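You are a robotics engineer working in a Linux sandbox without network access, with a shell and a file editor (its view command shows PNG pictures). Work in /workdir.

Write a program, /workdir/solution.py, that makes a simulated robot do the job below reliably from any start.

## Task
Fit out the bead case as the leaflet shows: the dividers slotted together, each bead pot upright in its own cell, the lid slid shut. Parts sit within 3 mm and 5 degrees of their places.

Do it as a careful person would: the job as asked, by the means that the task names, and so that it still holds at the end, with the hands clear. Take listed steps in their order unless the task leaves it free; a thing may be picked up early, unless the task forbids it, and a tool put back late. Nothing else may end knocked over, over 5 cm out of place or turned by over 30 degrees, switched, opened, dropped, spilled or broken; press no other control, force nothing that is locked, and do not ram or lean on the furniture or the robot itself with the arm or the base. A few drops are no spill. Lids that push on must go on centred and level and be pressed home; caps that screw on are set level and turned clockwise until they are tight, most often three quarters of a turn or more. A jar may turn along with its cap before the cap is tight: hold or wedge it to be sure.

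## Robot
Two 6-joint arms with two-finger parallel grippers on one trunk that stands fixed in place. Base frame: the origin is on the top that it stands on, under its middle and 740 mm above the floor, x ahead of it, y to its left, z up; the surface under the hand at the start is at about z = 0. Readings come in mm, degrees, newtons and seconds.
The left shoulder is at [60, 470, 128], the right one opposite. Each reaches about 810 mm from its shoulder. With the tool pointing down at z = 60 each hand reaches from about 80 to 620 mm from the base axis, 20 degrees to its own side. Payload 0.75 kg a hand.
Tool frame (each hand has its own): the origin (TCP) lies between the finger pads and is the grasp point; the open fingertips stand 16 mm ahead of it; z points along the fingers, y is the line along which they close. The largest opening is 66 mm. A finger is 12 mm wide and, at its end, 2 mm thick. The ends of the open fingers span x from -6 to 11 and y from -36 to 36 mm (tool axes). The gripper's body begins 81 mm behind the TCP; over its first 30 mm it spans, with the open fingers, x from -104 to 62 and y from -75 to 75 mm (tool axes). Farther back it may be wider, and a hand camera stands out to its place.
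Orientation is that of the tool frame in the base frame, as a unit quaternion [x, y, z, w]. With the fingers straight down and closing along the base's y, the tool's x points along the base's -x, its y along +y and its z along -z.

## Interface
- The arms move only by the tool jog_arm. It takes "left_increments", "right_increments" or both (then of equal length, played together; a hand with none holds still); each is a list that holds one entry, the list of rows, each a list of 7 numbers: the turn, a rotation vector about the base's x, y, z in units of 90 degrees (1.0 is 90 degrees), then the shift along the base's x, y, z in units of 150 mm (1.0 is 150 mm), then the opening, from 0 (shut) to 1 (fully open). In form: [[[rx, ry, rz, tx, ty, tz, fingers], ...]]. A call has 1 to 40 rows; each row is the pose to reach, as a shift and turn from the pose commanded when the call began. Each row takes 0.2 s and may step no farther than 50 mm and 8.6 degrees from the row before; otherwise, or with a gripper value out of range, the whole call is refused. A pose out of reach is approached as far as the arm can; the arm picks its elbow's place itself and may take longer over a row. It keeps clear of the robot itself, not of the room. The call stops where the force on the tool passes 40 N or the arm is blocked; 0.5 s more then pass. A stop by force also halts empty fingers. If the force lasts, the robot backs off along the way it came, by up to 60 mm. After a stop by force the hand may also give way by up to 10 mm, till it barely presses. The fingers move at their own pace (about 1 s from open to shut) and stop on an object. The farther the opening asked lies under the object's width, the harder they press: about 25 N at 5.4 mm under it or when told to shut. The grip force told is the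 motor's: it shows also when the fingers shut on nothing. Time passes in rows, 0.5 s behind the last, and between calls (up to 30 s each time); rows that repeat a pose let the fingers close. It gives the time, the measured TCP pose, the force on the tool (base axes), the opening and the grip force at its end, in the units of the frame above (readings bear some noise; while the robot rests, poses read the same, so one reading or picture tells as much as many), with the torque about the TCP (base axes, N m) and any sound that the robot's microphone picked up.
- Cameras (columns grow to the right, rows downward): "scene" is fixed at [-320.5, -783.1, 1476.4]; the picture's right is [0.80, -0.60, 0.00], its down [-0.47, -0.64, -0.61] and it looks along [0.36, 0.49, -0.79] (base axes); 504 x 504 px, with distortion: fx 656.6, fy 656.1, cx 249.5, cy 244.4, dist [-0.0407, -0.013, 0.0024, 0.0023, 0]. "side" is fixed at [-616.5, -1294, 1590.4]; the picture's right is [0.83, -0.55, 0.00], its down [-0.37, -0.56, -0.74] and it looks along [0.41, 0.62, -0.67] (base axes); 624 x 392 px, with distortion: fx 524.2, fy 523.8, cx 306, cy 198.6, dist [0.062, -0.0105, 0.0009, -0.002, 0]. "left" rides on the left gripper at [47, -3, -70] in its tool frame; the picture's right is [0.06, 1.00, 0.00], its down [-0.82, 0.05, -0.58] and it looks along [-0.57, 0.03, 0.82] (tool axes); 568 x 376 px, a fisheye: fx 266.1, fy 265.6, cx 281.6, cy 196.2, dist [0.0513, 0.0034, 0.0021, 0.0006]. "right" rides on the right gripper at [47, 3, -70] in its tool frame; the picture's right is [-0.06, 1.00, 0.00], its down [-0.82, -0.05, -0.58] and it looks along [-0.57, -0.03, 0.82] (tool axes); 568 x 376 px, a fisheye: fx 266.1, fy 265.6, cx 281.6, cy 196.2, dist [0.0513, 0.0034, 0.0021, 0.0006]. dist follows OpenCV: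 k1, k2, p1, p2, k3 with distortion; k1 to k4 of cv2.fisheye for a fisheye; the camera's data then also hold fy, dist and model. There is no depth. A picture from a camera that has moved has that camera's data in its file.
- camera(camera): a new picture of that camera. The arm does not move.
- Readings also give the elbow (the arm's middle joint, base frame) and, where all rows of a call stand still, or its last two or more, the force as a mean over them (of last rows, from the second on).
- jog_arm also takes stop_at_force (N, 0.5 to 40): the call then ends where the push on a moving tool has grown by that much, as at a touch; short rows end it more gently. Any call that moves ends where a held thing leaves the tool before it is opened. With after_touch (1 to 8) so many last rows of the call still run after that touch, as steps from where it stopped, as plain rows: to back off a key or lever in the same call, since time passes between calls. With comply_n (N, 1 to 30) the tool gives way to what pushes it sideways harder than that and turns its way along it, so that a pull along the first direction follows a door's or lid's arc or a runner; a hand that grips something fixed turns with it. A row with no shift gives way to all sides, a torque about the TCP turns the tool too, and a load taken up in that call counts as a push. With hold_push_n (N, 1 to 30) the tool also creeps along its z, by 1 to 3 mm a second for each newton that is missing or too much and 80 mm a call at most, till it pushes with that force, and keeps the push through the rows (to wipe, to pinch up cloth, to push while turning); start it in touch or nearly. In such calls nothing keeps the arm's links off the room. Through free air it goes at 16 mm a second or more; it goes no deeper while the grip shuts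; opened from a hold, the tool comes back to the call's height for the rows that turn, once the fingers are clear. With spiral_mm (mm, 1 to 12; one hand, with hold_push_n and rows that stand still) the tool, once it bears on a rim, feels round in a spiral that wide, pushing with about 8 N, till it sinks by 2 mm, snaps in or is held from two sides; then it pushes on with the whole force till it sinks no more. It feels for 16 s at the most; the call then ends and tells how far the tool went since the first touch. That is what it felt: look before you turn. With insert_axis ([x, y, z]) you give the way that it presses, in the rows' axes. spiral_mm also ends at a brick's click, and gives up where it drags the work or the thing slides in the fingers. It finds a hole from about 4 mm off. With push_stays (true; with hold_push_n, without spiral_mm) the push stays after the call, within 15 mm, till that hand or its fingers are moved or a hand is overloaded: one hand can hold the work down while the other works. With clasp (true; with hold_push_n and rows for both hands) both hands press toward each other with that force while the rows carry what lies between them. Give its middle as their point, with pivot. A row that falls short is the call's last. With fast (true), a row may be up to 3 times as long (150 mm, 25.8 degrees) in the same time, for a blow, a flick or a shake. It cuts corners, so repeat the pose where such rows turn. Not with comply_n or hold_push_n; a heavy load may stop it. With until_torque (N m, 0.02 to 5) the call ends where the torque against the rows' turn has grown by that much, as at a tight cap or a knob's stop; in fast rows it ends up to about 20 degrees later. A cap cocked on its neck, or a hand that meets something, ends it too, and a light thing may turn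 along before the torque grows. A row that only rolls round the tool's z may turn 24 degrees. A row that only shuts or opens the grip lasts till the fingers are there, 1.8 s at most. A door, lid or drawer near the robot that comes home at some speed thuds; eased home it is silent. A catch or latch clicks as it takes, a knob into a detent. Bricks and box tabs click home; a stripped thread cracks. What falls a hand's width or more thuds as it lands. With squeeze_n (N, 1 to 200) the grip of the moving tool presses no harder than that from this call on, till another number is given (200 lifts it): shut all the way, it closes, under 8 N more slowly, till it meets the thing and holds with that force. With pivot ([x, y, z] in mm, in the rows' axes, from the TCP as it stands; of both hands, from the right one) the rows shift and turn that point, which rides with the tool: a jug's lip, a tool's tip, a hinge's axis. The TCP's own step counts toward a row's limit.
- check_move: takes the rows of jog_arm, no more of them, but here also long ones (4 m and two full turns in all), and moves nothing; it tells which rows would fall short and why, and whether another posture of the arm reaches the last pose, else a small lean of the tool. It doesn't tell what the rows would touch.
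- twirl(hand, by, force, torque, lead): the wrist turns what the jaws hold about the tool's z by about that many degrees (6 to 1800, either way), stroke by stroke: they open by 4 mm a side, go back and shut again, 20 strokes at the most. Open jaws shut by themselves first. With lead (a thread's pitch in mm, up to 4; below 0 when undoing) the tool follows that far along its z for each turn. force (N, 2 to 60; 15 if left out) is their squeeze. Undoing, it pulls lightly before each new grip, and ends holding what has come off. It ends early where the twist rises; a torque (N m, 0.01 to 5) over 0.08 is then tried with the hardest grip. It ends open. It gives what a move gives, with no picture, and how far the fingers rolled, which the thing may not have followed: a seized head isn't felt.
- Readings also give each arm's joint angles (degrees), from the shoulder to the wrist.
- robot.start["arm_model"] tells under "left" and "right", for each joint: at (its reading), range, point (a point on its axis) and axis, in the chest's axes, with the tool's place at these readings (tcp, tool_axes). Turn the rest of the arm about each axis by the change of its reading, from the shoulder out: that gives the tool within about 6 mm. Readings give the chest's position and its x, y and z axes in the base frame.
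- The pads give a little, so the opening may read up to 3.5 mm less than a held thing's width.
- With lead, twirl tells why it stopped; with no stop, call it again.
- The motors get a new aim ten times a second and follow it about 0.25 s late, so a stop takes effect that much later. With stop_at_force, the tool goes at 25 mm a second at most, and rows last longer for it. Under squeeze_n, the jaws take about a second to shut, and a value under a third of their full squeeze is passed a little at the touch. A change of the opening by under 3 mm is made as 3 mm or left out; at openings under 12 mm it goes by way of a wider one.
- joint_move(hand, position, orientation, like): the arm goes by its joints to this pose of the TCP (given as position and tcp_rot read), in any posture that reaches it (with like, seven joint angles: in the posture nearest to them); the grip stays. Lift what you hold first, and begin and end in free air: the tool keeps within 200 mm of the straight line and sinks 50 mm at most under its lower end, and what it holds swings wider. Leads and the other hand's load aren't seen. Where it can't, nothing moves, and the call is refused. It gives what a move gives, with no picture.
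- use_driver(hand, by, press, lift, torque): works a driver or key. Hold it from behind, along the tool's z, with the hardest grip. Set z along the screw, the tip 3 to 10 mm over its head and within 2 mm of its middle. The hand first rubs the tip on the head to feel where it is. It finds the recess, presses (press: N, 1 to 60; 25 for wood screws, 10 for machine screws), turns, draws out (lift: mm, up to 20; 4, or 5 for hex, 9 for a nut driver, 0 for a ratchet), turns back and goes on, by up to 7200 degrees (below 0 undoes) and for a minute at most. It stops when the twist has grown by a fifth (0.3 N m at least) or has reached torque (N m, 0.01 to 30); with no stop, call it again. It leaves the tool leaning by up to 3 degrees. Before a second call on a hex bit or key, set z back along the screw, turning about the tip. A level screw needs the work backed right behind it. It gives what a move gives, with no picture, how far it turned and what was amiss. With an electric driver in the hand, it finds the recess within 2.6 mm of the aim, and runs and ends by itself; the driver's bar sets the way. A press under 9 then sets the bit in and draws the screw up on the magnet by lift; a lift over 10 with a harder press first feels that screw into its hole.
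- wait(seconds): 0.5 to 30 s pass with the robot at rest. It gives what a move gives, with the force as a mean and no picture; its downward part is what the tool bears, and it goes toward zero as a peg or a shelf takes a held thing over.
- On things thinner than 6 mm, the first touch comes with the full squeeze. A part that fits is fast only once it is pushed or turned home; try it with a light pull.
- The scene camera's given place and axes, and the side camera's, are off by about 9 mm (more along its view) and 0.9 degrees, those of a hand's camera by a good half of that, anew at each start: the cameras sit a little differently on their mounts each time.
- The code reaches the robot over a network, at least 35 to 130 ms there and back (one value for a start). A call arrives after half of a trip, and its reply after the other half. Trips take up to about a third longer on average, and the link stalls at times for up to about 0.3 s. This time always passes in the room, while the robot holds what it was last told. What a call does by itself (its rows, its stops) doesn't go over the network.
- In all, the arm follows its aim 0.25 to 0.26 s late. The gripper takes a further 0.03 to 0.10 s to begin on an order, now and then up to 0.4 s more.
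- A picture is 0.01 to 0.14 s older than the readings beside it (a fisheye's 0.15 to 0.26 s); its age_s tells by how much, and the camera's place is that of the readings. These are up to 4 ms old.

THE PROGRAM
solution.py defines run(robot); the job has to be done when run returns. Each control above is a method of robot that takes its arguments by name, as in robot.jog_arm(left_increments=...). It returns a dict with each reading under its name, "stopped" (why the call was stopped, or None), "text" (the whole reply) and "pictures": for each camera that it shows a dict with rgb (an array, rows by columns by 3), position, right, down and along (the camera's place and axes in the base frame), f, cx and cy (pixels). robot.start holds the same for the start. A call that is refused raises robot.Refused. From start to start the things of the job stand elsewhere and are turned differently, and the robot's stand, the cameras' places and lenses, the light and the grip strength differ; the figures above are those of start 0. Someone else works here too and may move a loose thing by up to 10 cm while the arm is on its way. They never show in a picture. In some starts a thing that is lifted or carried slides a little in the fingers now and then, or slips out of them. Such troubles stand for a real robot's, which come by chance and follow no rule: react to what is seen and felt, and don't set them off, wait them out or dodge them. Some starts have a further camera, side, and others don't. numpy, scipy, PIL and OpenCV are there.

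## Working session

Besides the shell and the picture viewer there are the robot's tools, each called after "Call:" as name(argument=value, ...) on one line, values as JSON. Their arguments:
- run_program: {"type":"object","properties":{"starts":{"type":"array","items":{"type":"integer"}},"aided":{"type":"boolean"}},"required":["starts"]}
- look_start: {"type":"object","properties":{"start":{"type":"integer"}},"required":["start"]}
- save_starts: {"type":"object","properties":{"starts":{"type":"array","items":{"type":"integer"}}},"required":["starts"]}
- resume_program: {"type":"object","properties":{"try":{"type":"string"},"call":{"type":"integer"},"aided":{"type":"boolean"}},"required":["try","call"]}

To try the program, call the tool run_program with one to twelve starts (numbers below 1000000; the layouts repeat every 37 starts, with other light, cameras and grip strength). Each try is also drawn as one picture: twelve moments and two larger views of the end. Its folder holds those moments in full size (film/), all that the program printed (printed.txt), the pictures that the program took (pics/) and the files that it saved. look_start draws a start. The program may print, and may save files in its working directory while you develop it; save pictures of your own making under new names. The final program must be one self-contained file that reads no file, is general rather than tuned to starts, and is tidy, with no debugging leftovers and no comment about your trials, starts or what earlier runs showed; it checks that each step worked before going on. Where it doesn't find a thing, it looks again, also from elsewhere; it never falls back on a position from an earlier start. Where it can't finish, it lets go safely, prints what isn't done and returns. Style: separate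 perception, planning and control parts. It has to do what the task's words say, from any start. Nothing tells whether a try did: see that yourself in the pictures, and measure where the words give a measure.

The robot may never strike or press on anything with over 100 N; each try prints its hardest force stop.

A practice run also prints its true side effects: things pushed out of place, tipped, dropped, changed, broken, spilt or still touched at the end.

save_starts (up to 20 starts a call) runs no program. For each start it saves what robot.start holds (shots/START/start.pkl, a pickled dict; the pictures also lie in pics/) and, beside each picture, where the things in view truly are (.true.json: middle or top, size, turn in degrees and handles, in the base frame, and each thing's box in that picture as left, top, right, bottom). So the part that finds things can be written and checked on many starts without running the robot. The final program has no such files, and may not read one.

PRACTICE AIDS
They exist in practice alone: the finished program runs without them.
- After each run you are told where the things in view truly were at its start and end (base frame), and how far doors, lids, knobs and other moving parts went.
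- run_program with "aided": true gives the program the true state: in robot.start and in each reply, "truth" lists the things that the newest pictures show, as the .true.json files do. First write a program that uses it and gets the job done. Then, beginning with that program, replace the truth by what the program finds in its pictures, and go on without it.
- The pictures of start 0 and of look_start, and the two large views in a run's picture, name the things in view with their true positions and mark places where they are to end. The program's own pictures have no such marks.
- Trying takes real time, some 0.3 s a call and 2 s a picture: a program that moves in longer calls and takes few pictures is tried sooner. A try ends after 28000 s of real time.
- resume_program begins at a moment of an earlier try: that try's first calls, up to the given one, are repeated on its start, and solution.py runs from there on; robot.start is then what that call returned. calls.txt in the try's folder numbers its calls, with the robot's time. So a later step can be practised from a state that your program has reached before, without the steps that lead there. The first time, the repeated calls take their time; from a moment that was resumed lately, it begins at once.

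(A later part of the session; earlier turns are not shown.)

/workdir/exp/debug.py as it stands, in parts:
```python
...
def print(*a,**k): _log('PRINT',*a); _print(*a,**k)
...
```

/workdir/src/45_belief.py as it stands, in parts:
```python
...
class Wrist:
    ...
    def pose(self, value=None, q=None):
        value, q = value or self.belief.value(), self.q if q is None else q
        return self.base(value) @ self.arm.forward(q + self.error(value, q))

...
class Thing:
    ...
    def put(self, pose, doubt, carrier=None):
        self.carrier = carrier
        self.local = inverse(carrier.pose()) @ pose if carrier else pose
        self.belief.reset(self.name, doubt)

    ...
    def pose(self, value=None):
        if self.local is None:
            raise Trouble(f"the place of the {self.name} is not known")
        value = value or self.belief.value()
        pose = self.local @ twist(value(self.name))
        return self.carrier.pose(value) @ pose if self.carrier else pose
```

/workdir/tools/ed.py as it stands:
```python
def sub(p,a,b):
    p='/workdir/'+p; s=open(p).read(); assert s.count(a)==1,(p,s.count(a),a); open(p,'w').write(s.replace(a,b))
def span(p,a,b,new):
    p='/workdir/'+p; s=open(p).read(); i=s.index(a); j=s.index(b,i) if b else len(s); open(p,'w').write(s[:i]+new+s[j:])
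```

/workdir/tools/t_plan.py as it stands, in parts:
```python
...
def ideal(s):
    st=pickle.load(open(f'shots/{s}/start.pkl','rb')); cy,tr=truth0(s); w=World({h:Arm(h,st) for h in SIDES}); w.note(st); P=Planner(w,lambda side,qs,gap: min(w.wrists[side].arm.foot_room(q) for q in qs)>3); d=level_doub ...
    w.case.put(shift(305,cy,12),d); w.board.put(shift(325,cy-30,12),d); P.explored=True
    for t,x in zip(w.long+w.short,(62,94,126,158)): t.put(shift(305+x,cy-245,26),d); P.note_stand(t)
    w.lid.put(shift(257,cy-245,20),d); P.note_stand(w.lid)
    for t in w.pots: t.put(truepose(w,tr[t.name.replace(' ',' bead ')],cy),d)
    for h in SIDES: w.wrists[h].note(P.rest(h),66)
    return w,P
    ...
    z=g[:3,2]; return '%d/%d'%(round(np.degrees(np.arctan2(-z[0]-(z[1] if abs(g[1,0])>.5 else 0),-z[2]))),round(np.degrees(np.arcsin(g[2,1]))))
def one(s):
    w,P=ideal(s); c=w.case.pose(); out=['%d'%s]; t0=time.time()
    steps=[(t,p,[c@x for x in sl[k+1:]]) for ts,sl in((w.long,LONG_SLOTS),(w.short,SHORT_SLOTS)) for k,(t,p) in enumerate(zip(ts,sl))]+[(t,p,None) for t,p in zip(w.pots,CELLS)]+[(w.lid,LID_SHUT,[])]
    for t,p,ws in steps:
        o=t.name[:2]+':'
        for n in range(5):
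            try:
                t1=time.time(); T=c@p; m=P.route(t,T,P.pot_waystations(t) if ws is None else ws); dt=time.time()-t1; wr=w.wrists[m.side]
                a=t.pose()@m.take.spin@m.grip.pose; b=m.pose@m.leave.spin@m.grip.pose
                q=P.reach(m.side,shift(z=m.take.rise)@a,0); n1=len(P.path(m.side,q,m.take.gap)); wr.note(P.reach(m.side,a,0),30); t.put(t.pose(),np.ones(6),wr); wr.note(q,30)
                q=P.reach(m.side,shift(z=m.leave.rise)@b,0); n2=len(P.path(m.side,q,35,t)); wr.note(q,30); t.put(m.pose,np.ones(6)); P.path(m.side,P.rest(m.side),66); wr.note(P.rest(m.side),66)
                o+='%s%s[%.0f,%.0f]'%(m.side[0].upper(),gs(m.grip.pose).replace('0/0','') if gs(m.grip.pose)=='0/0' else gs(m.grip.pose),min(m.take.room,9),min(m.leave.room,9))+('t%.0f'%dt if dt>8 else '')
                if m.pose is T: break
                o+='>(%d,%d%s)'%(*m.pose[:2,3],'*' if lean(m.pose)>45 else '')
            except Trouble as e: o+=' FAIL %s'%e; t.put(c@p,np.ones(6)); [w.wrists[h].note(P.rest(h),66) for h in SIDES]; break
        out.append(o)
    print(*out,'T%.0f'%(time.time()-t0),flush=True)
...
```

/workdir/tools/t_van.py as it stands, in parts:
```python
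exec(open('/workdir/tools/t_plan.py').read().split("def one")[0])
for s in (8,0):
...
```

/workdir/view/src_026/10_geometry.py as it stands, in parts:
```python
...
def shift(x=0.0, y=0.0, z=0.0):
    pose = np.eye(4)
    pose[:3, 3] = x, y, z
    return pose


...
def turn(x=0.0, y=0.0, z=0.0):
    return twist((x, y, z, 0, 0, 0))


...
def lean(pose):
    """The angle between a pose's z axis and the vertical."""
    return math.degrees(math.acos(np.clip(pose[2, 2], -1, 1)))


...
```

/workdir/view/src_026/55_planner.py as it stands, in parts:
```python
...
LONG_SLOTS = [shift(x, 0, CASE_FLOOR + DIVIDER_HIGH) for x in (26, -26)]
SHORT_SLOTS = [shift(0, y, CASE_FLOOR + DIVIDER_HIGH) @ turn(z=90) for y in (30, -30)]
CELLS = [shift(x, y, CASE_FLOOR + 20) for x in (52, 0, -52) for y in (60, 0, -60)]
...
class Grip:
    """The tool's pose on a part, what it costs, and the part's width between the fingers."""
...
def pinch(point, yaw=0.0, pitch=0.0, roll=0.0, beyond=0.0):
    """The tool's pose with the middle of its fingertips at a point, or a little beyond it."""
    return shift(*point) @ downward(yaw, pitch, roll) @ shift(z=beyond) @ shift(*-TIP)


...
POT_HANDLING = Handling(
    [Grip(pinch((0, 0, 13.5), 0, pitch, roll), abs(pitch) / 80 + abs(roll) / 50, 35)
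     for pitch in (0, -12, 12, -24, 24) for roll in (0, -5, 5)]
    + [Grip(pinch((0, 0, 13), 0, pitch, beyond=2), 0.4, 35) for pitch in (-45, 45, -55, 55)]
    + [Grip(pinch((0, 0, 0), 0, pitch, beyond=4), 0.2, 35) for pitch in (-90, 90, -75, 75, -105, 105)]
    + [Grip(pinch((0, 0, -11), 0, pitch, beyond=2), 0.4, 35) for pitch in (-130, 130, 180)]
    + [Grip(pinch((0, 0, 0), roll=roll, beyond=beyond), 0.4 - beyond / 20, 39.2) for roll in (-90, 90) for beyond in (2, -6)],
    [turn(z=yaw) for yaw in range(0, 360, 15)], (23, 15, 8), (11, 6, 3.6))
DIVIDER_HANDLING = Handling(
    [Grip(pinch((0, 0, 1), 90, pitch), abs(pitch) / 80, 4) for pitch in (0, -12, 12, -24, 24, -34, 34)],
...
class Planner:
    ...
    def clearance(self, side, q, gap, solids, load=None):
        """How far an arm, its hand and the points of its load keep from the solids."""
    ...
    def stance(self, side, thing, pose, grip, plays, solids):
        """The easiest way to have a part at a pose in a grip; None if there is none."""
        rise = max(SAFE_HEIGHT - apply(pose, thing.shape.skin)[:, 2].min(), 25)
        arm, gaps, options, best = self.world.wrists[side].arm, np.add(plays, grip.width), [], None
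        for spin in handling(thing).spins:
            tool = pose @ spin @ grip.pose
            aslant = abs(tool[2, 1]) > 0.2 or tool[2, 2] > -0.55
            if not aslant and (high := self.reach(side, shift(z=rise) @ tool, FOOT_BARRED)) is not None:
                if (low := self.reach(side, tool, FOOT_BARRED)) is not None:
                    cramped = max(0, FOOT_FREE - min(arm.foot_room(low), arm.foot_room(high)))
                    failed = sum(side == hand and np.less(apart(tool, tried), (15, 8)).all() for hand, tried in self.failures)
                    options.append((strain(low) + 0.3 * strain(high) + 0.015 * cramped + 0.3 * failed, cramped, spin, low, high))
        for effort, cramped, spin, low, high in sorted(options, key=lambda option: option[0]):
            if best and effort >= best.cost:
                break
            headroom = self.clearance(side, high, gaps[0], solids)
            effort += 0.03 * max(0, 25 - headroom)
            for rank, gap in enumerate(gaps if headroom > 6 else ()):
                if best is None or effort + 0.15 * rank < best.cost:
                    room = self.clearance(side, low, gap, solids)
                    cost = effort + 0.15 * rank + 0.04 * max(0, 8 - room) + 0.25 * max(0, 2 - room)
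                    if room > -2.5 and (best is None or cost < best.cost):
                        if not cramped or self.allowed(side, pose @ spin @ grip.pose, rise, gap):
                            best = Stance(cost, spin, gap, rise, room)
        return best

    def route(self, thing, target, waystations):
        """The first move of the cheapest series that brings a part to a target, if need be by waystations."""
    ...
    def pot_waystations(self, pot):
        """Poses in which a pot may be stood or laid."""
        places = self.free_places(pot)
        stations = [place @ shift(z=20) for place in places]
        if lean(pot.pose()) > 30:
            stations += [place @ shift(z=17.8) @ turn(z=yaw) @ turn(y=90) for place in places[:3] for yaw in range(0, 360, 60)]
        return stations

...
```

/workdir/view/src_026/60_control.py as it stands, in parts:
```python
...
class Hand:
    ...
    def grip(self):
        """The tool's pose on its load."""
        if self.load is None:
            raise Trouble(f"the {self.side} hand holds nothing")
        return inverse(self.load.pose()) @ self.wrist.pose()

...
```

```bash
cd /workdir && export OMP_NUM_THREADS=1 && python3 - <<'E'
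exec(open('tools/ed.py').read())
sub('src/55_planner.py','''    + [Grip(pinch((0, 0, 0), roll=roll, beyond=beyond), 0.4 - beyond / 20, 39.2) for roll in (-90, 90) for beyond in (2, -6)],
    [turn(z=yaw) for yaw in range(0, 360, 15)], (23, 15, 8), (11, 6, 3.6))
''','''    + [Grip(pinch((0, 0, 0), yaw, pitch, beyond=-5.5), 0.9, 33) for pitch in (-90, 90) for yaw in (0, 7.5)]
    + [Grip(pinch((0, 0, 0), roll=roll, beyond=beyond), 0.4 - beyond / 20, 39.2)
       for roll in (-90, 90) for beyond in (2, -6, -11.5)],
    [turn(z=yaw) for yaw in range(0, 360, 15)], (23, 15, 8, 4.5), (11, 6, 3.6))
ROLLING_TOUCH = Grip(pinch((0, 0, 0), roll=90, beyond=-13.5), 0, 0)
''')
sub('src/55_planner.py','''                    room = self.clearance(side, low, gap, solids)
                    cost = effort + 0.15 * rank + 0.04 * max(0, 8 - room) + 0.25 * max(0, 2 - room)
                    if room > -2.5 and (best is None or cost < best.cost):
''','''                    room = self.clearance(side, low, gap, solids)
                    if -2.5 < room < 12:
                        room = min(room, *(self.clearance(side, low, g, solids) for g in np.linspace(grip.width, gap, 4)[:3]))
                    cost = effort + 0.15 * rank + 0.04 * max(0, 8 - room) + 0.25 * max(0, 2 - room)
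                    if room > (-2.5 if thing.shape.slim else -0.3) and (best is None or cost < best.cost):
''')
sub('src/55_planner.py','''        if lean(pot.pose()) > 30:
            stations +=''','''        if lean(pot.pose()) > 120:
            stations += [place @ shift(z=20) @ turn(y=180) for place in places[:3]]
        if lean(pot.pose()) > 30:
            stations +=''')
E
cat > /tmp/c.py <<'E'
exec(open('/workdir/tools/t_plan.py').read().split("def one(s)")[0])
def one(a):
    cell,off,yaw,tilt=a
    w,P=ideal(8); c=w.case.pose()
    for t,p in zip(w.long+w.short,LONG_SLOTS+SHORT_SLOTS): t.put(c@p,np.ones(6))
    for k in range(cell): w.pots[k].put(c@CELLS[k],np.ones(6))
    t=w.pots[cell]; t.put(c@shift(*off,-2.4*(tilt==90))@CELLS[cell]@turn(z=yaw)@turn(y=tilt),np.ones(6)); t0=time.time()
    try: m=P.route(t,c@CELLS[cell],P.pot_waystations(t)); o='%s grip#%d gap%d room%.1f -> lean%d'%(m.side,[g is m.grip for g in POT_HANDLING.grips].index(True),m.take.gap,m.take.room,lean(m.pose))
    except Trouble as e: o='none'
    print(a,o,'T%.0f'%(time.time()-t0),flush=True)
Pool(2).map(one,[(2,(3,-10),0,90),(2,(3,0),0,90),(2,(3,3),0,90),(2,(3,5),0,90),(6,(-3,0),0,90),(6,(-3,-3),0,90),(6,(-3,-5),0,90),(6,(-3,-7),0,90),(6,(0,-10),0,90),(5,(0,-8),90,90),(5,(0,0),90,90),(4,(4,10),0,90),(3,(4,10),0,90),(1,(4,10),0,90),(1,(4,0),0,90),(7,(-6,-10),0,180),(6,(-6,10),0,180),(6,(-6,10),0,0)],1)
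E
python3 /tmp/c.py
```

```text
(2, (3, -10), 0, 90) none T14
(2, (3, 0), 0, 90) right grip#31 gap37 room2.1 -> lean90 T18
(2, (3, 3), 0, 90) right grip#30 gap37 room1.4 -> lean90 T18
(2, (3, 5), 0, 90) right grip#30 gap37 room1.1 -> lean90 T19
(6, (-3, 0), 0, 90) left grip#29 gap37 room0.3 -> lean90 T27
(6, (-3, -3), 0, 90) left grip#29 gap37 room-0.2 -> lean90 T29
(6, (-3, -7), 0, 90) none T20
(6, (-3, -5), 0, 90) left grip#28 gap37 room-0.3 -> lean90 T29
(6, (0, -10), 0, 90) none T20
(5, (0, -8), 90, 90) right grip#28 gap37 room1.4 -> lean90 T18
(5, (0, 0), 90, 90) right grip#28 gap37 room1.4 -> lean90 T15
(4, (4, 10), 0, 90) left grip#34 gap43 room1.1 -> lean90 T23
(3, (4, 10), 0, 90) left grip#34 gap43 room1.1 -> lean90 T19
(1, (4, 10), 0, 90) none T12
(1, (4, 0), 0, 90) left grip#19 gap39 room0.2 -> lean90 T21
(7, (-6, -10), 0, 180) left grip#27 gap58 room1.0 -> lean180 T24
(6, (-6, 10), 0, 180) none T17
(6, (-6, 10), 0, 0) none T29
```

```bash
cd /workdir && wc -l src/*.py && ls runs | tail -30
```

```text
    17 src/00_head.py
    74 src/10_geometry.py
    87 src/20_arm.py
   257 src/30_parts.py
   203 src/40_vision.py
   164 src/45_belief.py
   366 src/50_world.py
   319 src/55_planner.py
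   205 src/60_control.py
   215 src/70_scout.py
   303 src/80_job.py
  2210 total
025_start89
025_start91
025_start93
025_start94
025_start95
025_start96
026_start100
026_start102
026_start103
026_start104
026_start105
026_start106
026_start109
026_start110
026_start85
026_start91
026_start93
026_start98
027_start111
027_start112
027_start116
027_start118
027_start121
027_start123
027_start127
027_start129
027_start133
027_start138
027_start143
027_start145
```

```bash
cd /workdir && cat src/00_head.py src/10_geometry.py src/20_arm.py src/30_parts.py
```

```text
"""Fit out the bead case: slot the dividers in, set the nine pots, slide the lid shut.

Parts of this file: geometry, models, perception, planning, control, the job.
Lengths are in mm and angles in degrees. Poses are 4 x 4 matrices in a world frame
that is level with the table and lies close to the robot's base frame.
"""
import copy
import functools
import heapq
import itertools
import math
from dataclasses import dataclass

import cv2
import numpy as np
from scipy.spatial import cKDTree
from scipy.spatial.transform import Rotation
# ======================================================================================
# Geometry
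# ======================================================================================


class Trouble(Exception):
    """A step did not go as planned."""


def shift(x=0.0, y=0.0, z=0.0):
    pose = np.eye(4)
    pose[:3, 3] = x, y, z
    return pose


def twist(v):
    """The pose for a rotation vector v[:3] and a shift v[3:]."""
    pose = shift(*v[3:])
    pose[:3, :3] = cv2.Rodrigues(np.radians(np.array(v[:3], float)))[0]
    return pose


def untwist(pose):
    r = pose[:3, :3]
    sine = np.array([r[2, 1] - r[1, 2], r[0, 2] - r[2, 0], r[1, 0] - r[0, 1]]) / 2
    size, cosine = math.sqrt(sine @ sine), (r.trace() - 1) / 2
    if cosine < -0.9:
        return np.r_[Rotation.from_matrix(r).as_rotvec(degrees=True), pose[:3, 3]]
    scale = math.atan2(size, cosine) / size if size > 1e-9 else 1.0
    return np.concatenate([np.degrees(sine * scale), pose[:3, 3]])


def turn(x=0.0, y=0.0, z=0.0):
    return twist((x, y, z, 0, 0, 0))


def inverse(pose):
    result = np.eye(4)
    result[:3, :3] = pose[:3, :3].T
    result[:3, 3] = -pose[:3, :3].T @ pose[:3, 3]
    return result


def apply(pose, points):
    return np.asarray(points, float) @ pose[:3, :3].T + pose[:3, 3]


def unit(v):
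    return v / (np.linalg.norm(v, axis=-1, keepdims=True) + 1e-12)


def between(a, b, share):
    """The pose that lies a share of the straight way from a to b."""
    return a @ twist(untwist(inverse(a) @ b) * share)


def apart(a, b):
    """Distance and angle between two poses."""
    v = untwist(inverse(a) @ b)
    return float(np.linalg.norm(v[3:])), float(np.linalg.norm(v[:3]))


def heading(pose):
    return math.degrees(math.atan2(pose[1, 0], pose[0, 0]))


def lean(pose):
    """The angle between a pose's z axis and the vertical."""
    return math.degrees(math.acos(np.clip(pose[2, 2], -1, 1)))


def downward(yaw=0.0, pitch=0.0, roll=0.0):
    """A tool that points down; at yaw 0 it closes along y and its camera looks along +x."""
    return turn(z=yaw) @ turn(y=180 + pitch) @ turn(x=roll)
# ======================================================================================
# Models: the arm
# ======================================================================================

JOINTS = [0, 1, 3, 4, 5, 6]
UPPER_ARM = (59.55, 300.0)
FOREARM = 300.0
WRIST_TO_TCP = 199.75
FULL_GAP = 66.0
FOOT_RADIUS, FOOT_HEIGHT = 82.0, 77.0
FINGER_BALLS = np.array([(1, 28, -9, 49), (1, -28, -9, 49), (-3, 37, -65, 67), (-3, -37, -65, 67)], float)


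def about_y(angle):
    c, s = math.cos(angle), math.sin(angle)
    return np.array([[c, 0, s], [0, 1, 0], [-s, 0, c]])


def about_z(angle):
    c, s = math.cos(angle), math.sin(angle)
    return np.array([[c, -s, 0], [s, c, 0], [0, 0, 1]])


class Arm:
    """Nominal kinematics of one arm, in the base frame."""

    def __init__(self, side, start):
        self.side, model = side, start["arm_model"][side]
        self.shoulder = np.add(model["point"][1], start["chest position"])
        self.limits = np.array(model["range"])[JOINTS]
        self.sign = math.copysign(1, model["axis"][0][2])

    def links(self, q):
        """Elbow, wrist, the forearm's rotation and the tool's pose."""
        a = np.radians(q)
        upper = about_z(self.sign * a[0]) @ about_y(a[1])
        fore = upper @ about_y(a[2])
        elbow = self.shoulder + upper @ (UPPER_ARM[0], 0, UPPER_ARM[1])
        wrist = elbow + FOREARM * fore[:, 2]
        tool = np.eye(4)
        tool[:3, :3] = fore @ about_z(self.sign * a[3]) @ about_y(a[4]) @ about_z(self.sign * a[5])
        tool[:3, 3] = wrist + WRIST_TO_TCP * tool[:3, 2]
        return elbow, wrist, fore, tool

    def forward(self, q):
        return self.links(q)[3]

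    def joints(self, reply):
        """The joint angles of a reply, refined by its finer reading of the tool's position."""
        q = np.array(reply[self.side + "_joint angles"])[JOINTS]
        here = self.forward(q)[:3, 3]
        slopes = np.array([self.forward(q + d)[:3, 3] - here for d in np.eye(6) * 0.01]).T / 0.01
        return q + slopes.T @ np.linalg.solve(slopes @ slopes.T + 4 * np.eye(3), reply[self.side + "_position"] - here)

    def solve(self, tool):
        """Joint angles with the elbow up and the wrist unflipped; None if out of reach."""
        x, y, z = tool[:3, 3] - WRIST_TO_TCP * tool[:3, 2] - self.shoulder
        upper, kink = math.hypot(*UPPER_ARM), math.atan2(*UPPER_ARM)
        cosine = (x * x + y * y + z * z - upper ** 2 - FOREARM ** 2) / (2 * upper * FOREARM)
        if abs(cosine) >= 1:
            return None
        bend, swing = math.acos(cosine), math.atan2(y, x)
        lift = (math.atan2(math.hypot(x, y), z) - kink
                - math.atan2(FOREARM * math.sin(bend), upper + FOREARM * cosine))
        m = (about_z(swing) @ about_y(lift + bend + kink)).T @ tool[:3, :3]
        return np.degrees([self.sign * swing, lift, bend + kink,
                           self.sign * math.atan2(m[1, 2], m[0, 2]),
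                           math.acos(np.clip(m[2, 2], -1, 1)),
                           self.sign * math.atan2(m[2, 1], -m[2, 0])])

    def foot_room(self, q):
        """About how far the hand is from where the robot would stop it before the arm's own foot."""
        points = apply(self.forward(q), FINGER_BALLS[:, :3]) - (*self.shoulder[:2], FOOT_HEIGHT)
        beyond = np.maximum([np.hypot(*points[:, :2].T) - FOOT_RADIUS, points[:, 2]], 0)
        return (np.hypot(*beyond) - FINGER_BALLS[:, 3]).min()

    def loads(self, q):
        """Rough moments of the arm's own weight about its joints, in N m."""
        elbow, wrist, fore, tool = self.links(q)
        hand = wrist + 90 * tool[:3, 2]
        out = about_z(math.radians(self.sign * q[0]))[:, 0]
        bend_axis = (fore @ about_z(math.radians(self.sign * q[3])))[:, 1]
        at_wrist = np.array([wrist[1] - hand[1], hand[0] - wrist[0], 0]) * 9
        at_elbow = (9 * (hand - elbow) + 4 * (wrist - elbow)) @ out
        at_shoulder = at_elbow + 21 * (elbow - self.shoulder) @ out
        return np.array([0, at_shoulder, at_elbow, self.sign * at_wrist @ fore[:, 2],
                         at_wrist @ bend_axis, 0]) / 1000
# ======================================================================================
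# Models: the parts, each in its own frame with z up
# ======================================================================================

TIP = np.array([2.6, 0.0, 15.7])
HAND_BODY = [(-45, 24, -75, 75, -125, -81), (24, 62, -24, 24, -111, -58), (-108, -45, -28, 28, -150, -100),
             (-28, 28, -42, 42, -215, -125)]


def loop(corners):
    return list(zip(corners, corners[1:] + corners[:1]))


def frame(x0, x1, y0, y1, z):
    return loop([(x0, y0, z), (x1, y0, z), (x1, y1, z), (x0, y1, z)])


def outline(x0, x1, y0, y1, z0, z1):
    posts = [((x, y, z0), (x, y, z1)) for x in (x0, x1) for y in (y0, y1)]
    return frame(x0, x1, y0, y1, z0) + frame(x0, x1, y0, y1, z1) + posts


def lattice(xs, ys, zs):
    return np.array(list(itertools.product(xs, ys, zs)), float)


def circle(count):
    angles = np.arange(count) * 2 * math.pi / count
    return np.c_[np.cos(angles), np.sin(angles), 0 * angles]


def hidden(points, eye, boxes, skin=0.3):
    """Which points lie behind one of the boxes (x0, x1, y0, y1, z0, z1), seen from eye."""
    if not len(boxes):
        return np.zeros(len(points), bool)
    rays = points - eye
    rays = np.where(np.abs(rays) < 1e-6, 1e-6, rays)[:, None]
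    a, b = (boxes[:, 0::2] + skin - eye) / rays, (boxes[:, 1::2] - skin - eye) / rays
    enter, leave = np.minimum(a, b).max(2), np.maximum(a, b).min(2)
    return ((enter < leave) & (leave > 0) & (enter < 0.999)).any(1)


class Solid:
    """Opaque and clear boxes; their corners are rounded about the z axis."""

    def __init__(self, boxes, rounding=0.0, clear=()):
        self.boxes = np.array(boxes, float).reshape(-1, 6)
        self.solid, self.rounding = np.array([*boxes, *clear], float).reshape(-1, 6), rounding
        low, high = self.solid[:, 0::2].min(0, initial=0), self.solid[:, 1::2].max(0, initial=0)
        self.middle, self.radius = (low + high) / 2, np.linalg.norm(high - low) / 2
        self.slim = bool(high[0] - low[0] < 10)

    def hides(self, points, eye, margin):
        return hidden(points, eye, self.boxes, -margin)


def post(radius, low, high):
    return Solid([(-radius, radius, -radius, radius, low, high)], radius)


class Solids:
    """Placed solids, ready for measuring distances to them."""

    def __init__(self, placed):
        prisms = [(inverse(pose @ shift(*(box[0::2] + box[1::2]) / 2))[:3], (box[1::2] - box[0::2]) / 2, solid.rounding)
                  for pose, solid in placed for box in solid.solid]
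        self.frames, self.halves, self.roundings = map(np.array, zip(*prisms))

    def distances(self, points, which=slice(None)):
        frames, roundings = self.frames[which], self.roundings[which, None]
        beyond = np.abs(frames[:, :, :3] @ points.T + frames[:, :, 3:]) - self.halves[which, :, None]
        x, y, z = beyond[:, 0] + roundings, beyond[:, 1] + roundings, beyond[:, 2]
        flat = np.hypot(np.maximum(x, 0), np.maximum(y, 0)) + np.minimum(np.maximum(x, y), 0) - roundings
        return np.hypot(np.maximum(flat, 0), np.maximum(z, 0)) + np.minimum(np.maximum(flat, z), 0)

    def gap(self, points, most=60.0):
        """The least distance of the points to a solid; below zero inside one."""
        middle = points.mean(0)
        near = self.distances(middle[None])[:, 0] < most + np.linalg.norm(points - middle, axis=1).max()
        return float(self.distances(points, near).min(initial=most))


class Shape(Solid):
    """A solid with straight edges to look for, and points inside and around it."""

    def __init__(self, edges, boxes, inside=(), around=(), step=3.0, clear=()):
        super().__init__(boxes, clear=clear)
        self.inside, self.around = np.reshape(inside, (-1, 3)), np.reshape(around, (-1, 3))
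        points, tangents, groups = [], [], []
        for group, (a, b) in enumerate(np.reshape(edges, (-1, 2, 3))):
            count = max(1, round(np.linalg.norm(b - a) / step))
            points += [a + (b - a) * (k + 0.5) / count for k in range(count)]
            tangents += [unit(b - a)] * count
            groups += [group] * count
        self.points, self.tangents, self.groups = map(np.array, (points, tangents, groups))
        self.skin, self.least = self.points[::4], max(20, len(points) // 16)

    def contour(self, eye):
        seen = ~hidden(self.points, eye, self.boxes)
        return self.points[seen], self.tangents[seen], self.groups[seen]

    @staticmethod
    def painted(points):
        return np.ones(len(points), bool)


class PotShape(Solid):
    """A round pot with a slightly wider cap; the origin is its middle, z points to the cap."""
    HALF, CAP, BODY, NECK = 19.6, 17.45, 16.5, 10.2

    def __init__(self):
        super().__init__([(-18, 18, -18, 18, -20, 20)], 18.0)
        self.inside = lattice((-8, 0, 8), (-8, 0, 8), (0, 10))
        self.around, self.least = 38 * circle(16), 24
        self.skin = np.concatenate([18 * circle(12) + (0, 0, z) for z in (-20, 0, 20)])

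    def contour(self, eye):
        out = circle(48)
        along, up = np.cross((0, 0, 1), out), np.array([0.0, 0.0, 1.0])
        points, tangents, groups = [], [], []
        rims = ((self.CAP, self.HALF, eye[2] > self.HALF), (self.CAP, self.NECK, False),
                (self.BODY, -self.HALF, eye[2] < -self.HALF))
        for k, (radius, z, face_shows) in enumerate(rims):
            seen = (out @ eye > radius) | face_shows
            points += list(out[seen] * radius + up * z)
            tangents += list(along[seen])
            groups += list(4 * k + np.flatnonzero(seen) // 12)
        distance, bearing = math.hypot(*eye[:2]), math.atan2(eye[1], eye[0])
        walls = ((self.CAP, self.NECK, self.HALF), (self.BODY, -self.HALF, self.NECK))
        for k, ((radius, low, high), side) in enumerate(itertools.product(walls, (-1, 1))):
            if distance > 1.5 * radius:
                a = bearing + side * math.acos(radius / distance)
                heights = np.arange(low + 1.5, high, 2.5)
                points += [(radius * math.cos(a), radius * math.sin(a), z) for z in heights]
                tangents += [up] * len(heights)
                groups += [12 + k] * len(heights)
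        points, tangents, groups = map(np.array, (points, tangents, groups))
        seen = ~self.pierces(points, eye, self.CAP - 0.2, self.NECK + 0.2, self.HALF - 0.2)
        return points[seen], tangents[seen], groups[seen]

    def painted(self, points):
        """Only the cap has the pot's colour; the body is clear."""
        return points[:, 2] >= self.NECK

    def hides(self, points, eye, margin):
        return (self.pierces(points, eye, self.CAP + margin, self.NECK - margin, self.HALF + margin)
                | self.pierces(points, eye, self.BODY + margin, -self.HALF - margin, self.NECK))

    @staticmethod
    def pierces(points, eye, radius, low, high):
        rays = points - eye
        rise = np.where(np.abs(rays[:, 2]) < 1e-6, 1e-6, rays[:, 2])
        a, b = (low - eye[2]) / rise, (high - eye[2]) / rise
        enter, leave = np.maximum(np.minimum(a, b), 0), np.minimum(np.maximum(a, b), 0.999)
        nearest = np.clip(-rays[:, :2] @ eye[:2] / ((rays[:, :2] ** 2).sum(1) + 1e-9), enter, leave)
        return (enter < leave) & (np.linalg.norm(eye[:2] + nearest[:, None] * rays[:, :2], axis=1) < radius)


def case_shape(x_out=84.0, y_out=96.0, x_in=76.0, y_in=88.0, top=58.0, sill=48.0, lip=52.8, floor=5.2):
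    """The origin is the middle of the underside; the lid enters over the sill at -y."""
    edges = [((x_out, -y_out, top), (x_out, y_out, top)), ((x_out, y_out, top), (-x_out, y_out, top)),
             ((-x_out, y_out, top), (-x_out, -y_out, top)), ((x_in, y_in, top), (-x_in, y_in, top))]
    edges += [((-x_in, y, sill), (x_in, y, sill)) for y in (-y_out, -y_in)]
    edges += frame(-x_out, x_out, -y_out, y_out, 0) + frame(-x_in, x_in, -y_in, y_in, floor)
    boxes = [(-x_out, x_out, -y_out, y_out, 0, floor), (-x_out, x_out, y_in, y_out, 0, top),
             (-x_out, x_out, -y_out, -y_in, 0, sill)]
    for s in (-1, 1):
        edges += [((s * x_in, 10 - y_out, z), (s * x_in, y_in, z)) for z in (top, lip, sill)]
        edges += [((s * x_out, y, 0), (s * x_out, y, top)) for y in (-y_out, y_out)]
        wall, cheek = sorted((s * x_in, s * x_out)), sorted((s * (x_in + 4), s * x_out))
        boxes += [(*wall, -y_out, y_out, 0, sill), (*cheek, -y_out, y_out, 0, top),
                  (*wall, 3 - y_out, y_out, lip, top)]
    span = np.linspace(-1, 1, 7)
    inside = [*lattice((-80, 80), span * 90, (55,)), *lattice(span * 78, (-92,), (45,)),
              *lattice(span * 78, (92,), (55,)), *lattice((-50, 0, 50), (-60, 0, 60), (6,))]
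    return Shape(edges, boxes, inside, step=4.0)


def divider_shape(length, crossing, mouth, thick=2.0, high=14.0, slot=2.4, flare=4.5):
    """A strip along y about its middle, with two slots that open upward (mouth 1) or downward (-1)."""
    half = length / 2

    def pieces(cut, end):
        return [(-end, -crossing - cut), (cut - crossing, crossing - cut), (crossing + cut, end)] if cut else [(-end, end)]

    edges = [((-thick, y, high), (thick, y, high)) for y in (-half, half)]
    for x in (-thick, thick):
        for z, end in ((high, half), (-high, half - 2)):
            edges += [((x, a, z), (x, b, z)) for a, b in pieces(flare * (z * mouth > 0), end)]
        edges += [((x, y, 2 - high), (x, y, high)) for y in (-half, half)]
        edges += [((x, y + side, 0), (x, y + side, mouth * (high - 3))) for y in (-crossing, crossing) for side in (-slot, slot)]
    boxes = [(-thick, thick, -half, half, *sorted((mouth * 0.7, -mouth * high)))]
    boxes += [(-thick, thick, a, b, -high, high) for a, b in pieces(slot, half)]
    inside = lattice((0,), np.linspace(3 - half, half - 3, 14), (4, 12))
    around = [*lattice((0,), (-half - 12, -half - 6, half + 6, half + 12), (12,)),
              *lattice((-14, 14), (-half / 2, half / 2), (12,))]
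    return Shape(edges, boxes, inside, around, step=2.5)


def lid_shape(wide=79.4, long=92.0, thick=3.2, reach=27.0, back=-81.6, front=-68.4, top=22.3):
    """The origin is the middle of the underside; the handle is at the -y end."""
    handle = (-reach, reach, back, front, thick, top)
    inside = lattice(np.linspace(-22, 22, 7), (back + 3, front - 3), (top - 2,))
    around = [*lattice((-38, -33, 33, 38), (-75,), (top - 2,)), *lattice((-20, 0, 20), (-100, -45), (top - 2,))]
    return Shape(outline(*handle) + frame(-wide, wide, -long, long, thick), [handle], inside, around, 2.5,
                 [(-wide, wide, -long, long, 0, thick)])


def board_shape(wide=160.0, long=400.0, rim=5.0):
    """The origin is the middle of the top."""
    edges = frame(rim - wide, wide - rim, rim - long, long - rim, 0)
    xs, ys = np.linspace(-140, 140, 6), np.linspace(-380, 380, 14)
    inside = [*lattice((-148, 148), ys, (0,)), *lattice(xs, (-388, 388), (0,))]
    around = [*lattice((-170, 170), ys, (0,)), *lattice(xs, (-410, 410), (0,))]
    return Shape(edges, [(rim - wide, wide - rim, rim - long, long - rim, -0.7, 0)], inside, around, step=8.0)


def fingers_shape(gap):
    """The sharp edges of both fingers, in the tool's frame."""
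    edges = []
    for s in (-1, 1):
        near, far = (7.6, s * gap / 2, 15.7), (-2.4, s * gap / 2, 15.7)
        edges += [(near, far), (far, (-27.8, s * (gap / 2 + 7.07), -54.0)),
                  ((7.6, s * (gap / 2 + 1.4), 15.7), (13.4, s * (gap / 2 + 15.1), -14.1))]
    return Shape(edges, [], step=1.5)


def hand_solid(gap):
    """The fingers, the gripper's body and its camera, in the tool's frame."""
    boxes = list(HAND_BODY)
    for s in (-1, 1):
        for low, high, thick, x0, x1 in ((6, 16, 6, -6, 9.5), (-8, 6, 12.5, -11, 12.5),
                                         (-26, -8, 21, -18, 17), (-81, -26, 48, -38, 20)):
            boxes.append((x0, x1, *sorted((s * gap / 2, s * (gap / 2 + thick))), low, high))
    return Solid(boxes)


@functools.cache
def hand_skin(gap):
    """Points on the fingers and points on the gripper's body, in the tool's frame."""
    fingers = []
    for depth in (0, 3, 6, *range(8, 31, 2), 33, 37, 42, 48, 55, 63, 72, 84):
        inner, outer = 0.1 * depth, min(1.4 + 0.46 * depth + 0.6 * max(depth - 42, 0), 46)
        xs = np.linspace(-2.4 - 0.364 * depth, min(7.6 + 0.194 * depth, 20), 4)
        for across, y in ((xs, gap / 2 + outer), (xs[::3], gap / 2 + inner)):
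            fingers += list(lattice(across, (-y, y), [TIP[2] - depth]))
    body = [lattice(*(np.linspace(a, b, round((b - a) / 24) + 1) for a, b in np.reshape(box, (3, 2)))) for box in HAND_BODY]
    return np.array(fingers), np.concatenate(body)


def limb(a, b):
    """A pose at a whose z axis points to b."""
    along = unit(b - a)
    side = unit(np.cross((0.01, 0, 1), along))
    pose = shift(*a)
    pose[:3, :3] = np.c_[side, np.cross(along, side), along]
    return pose
```

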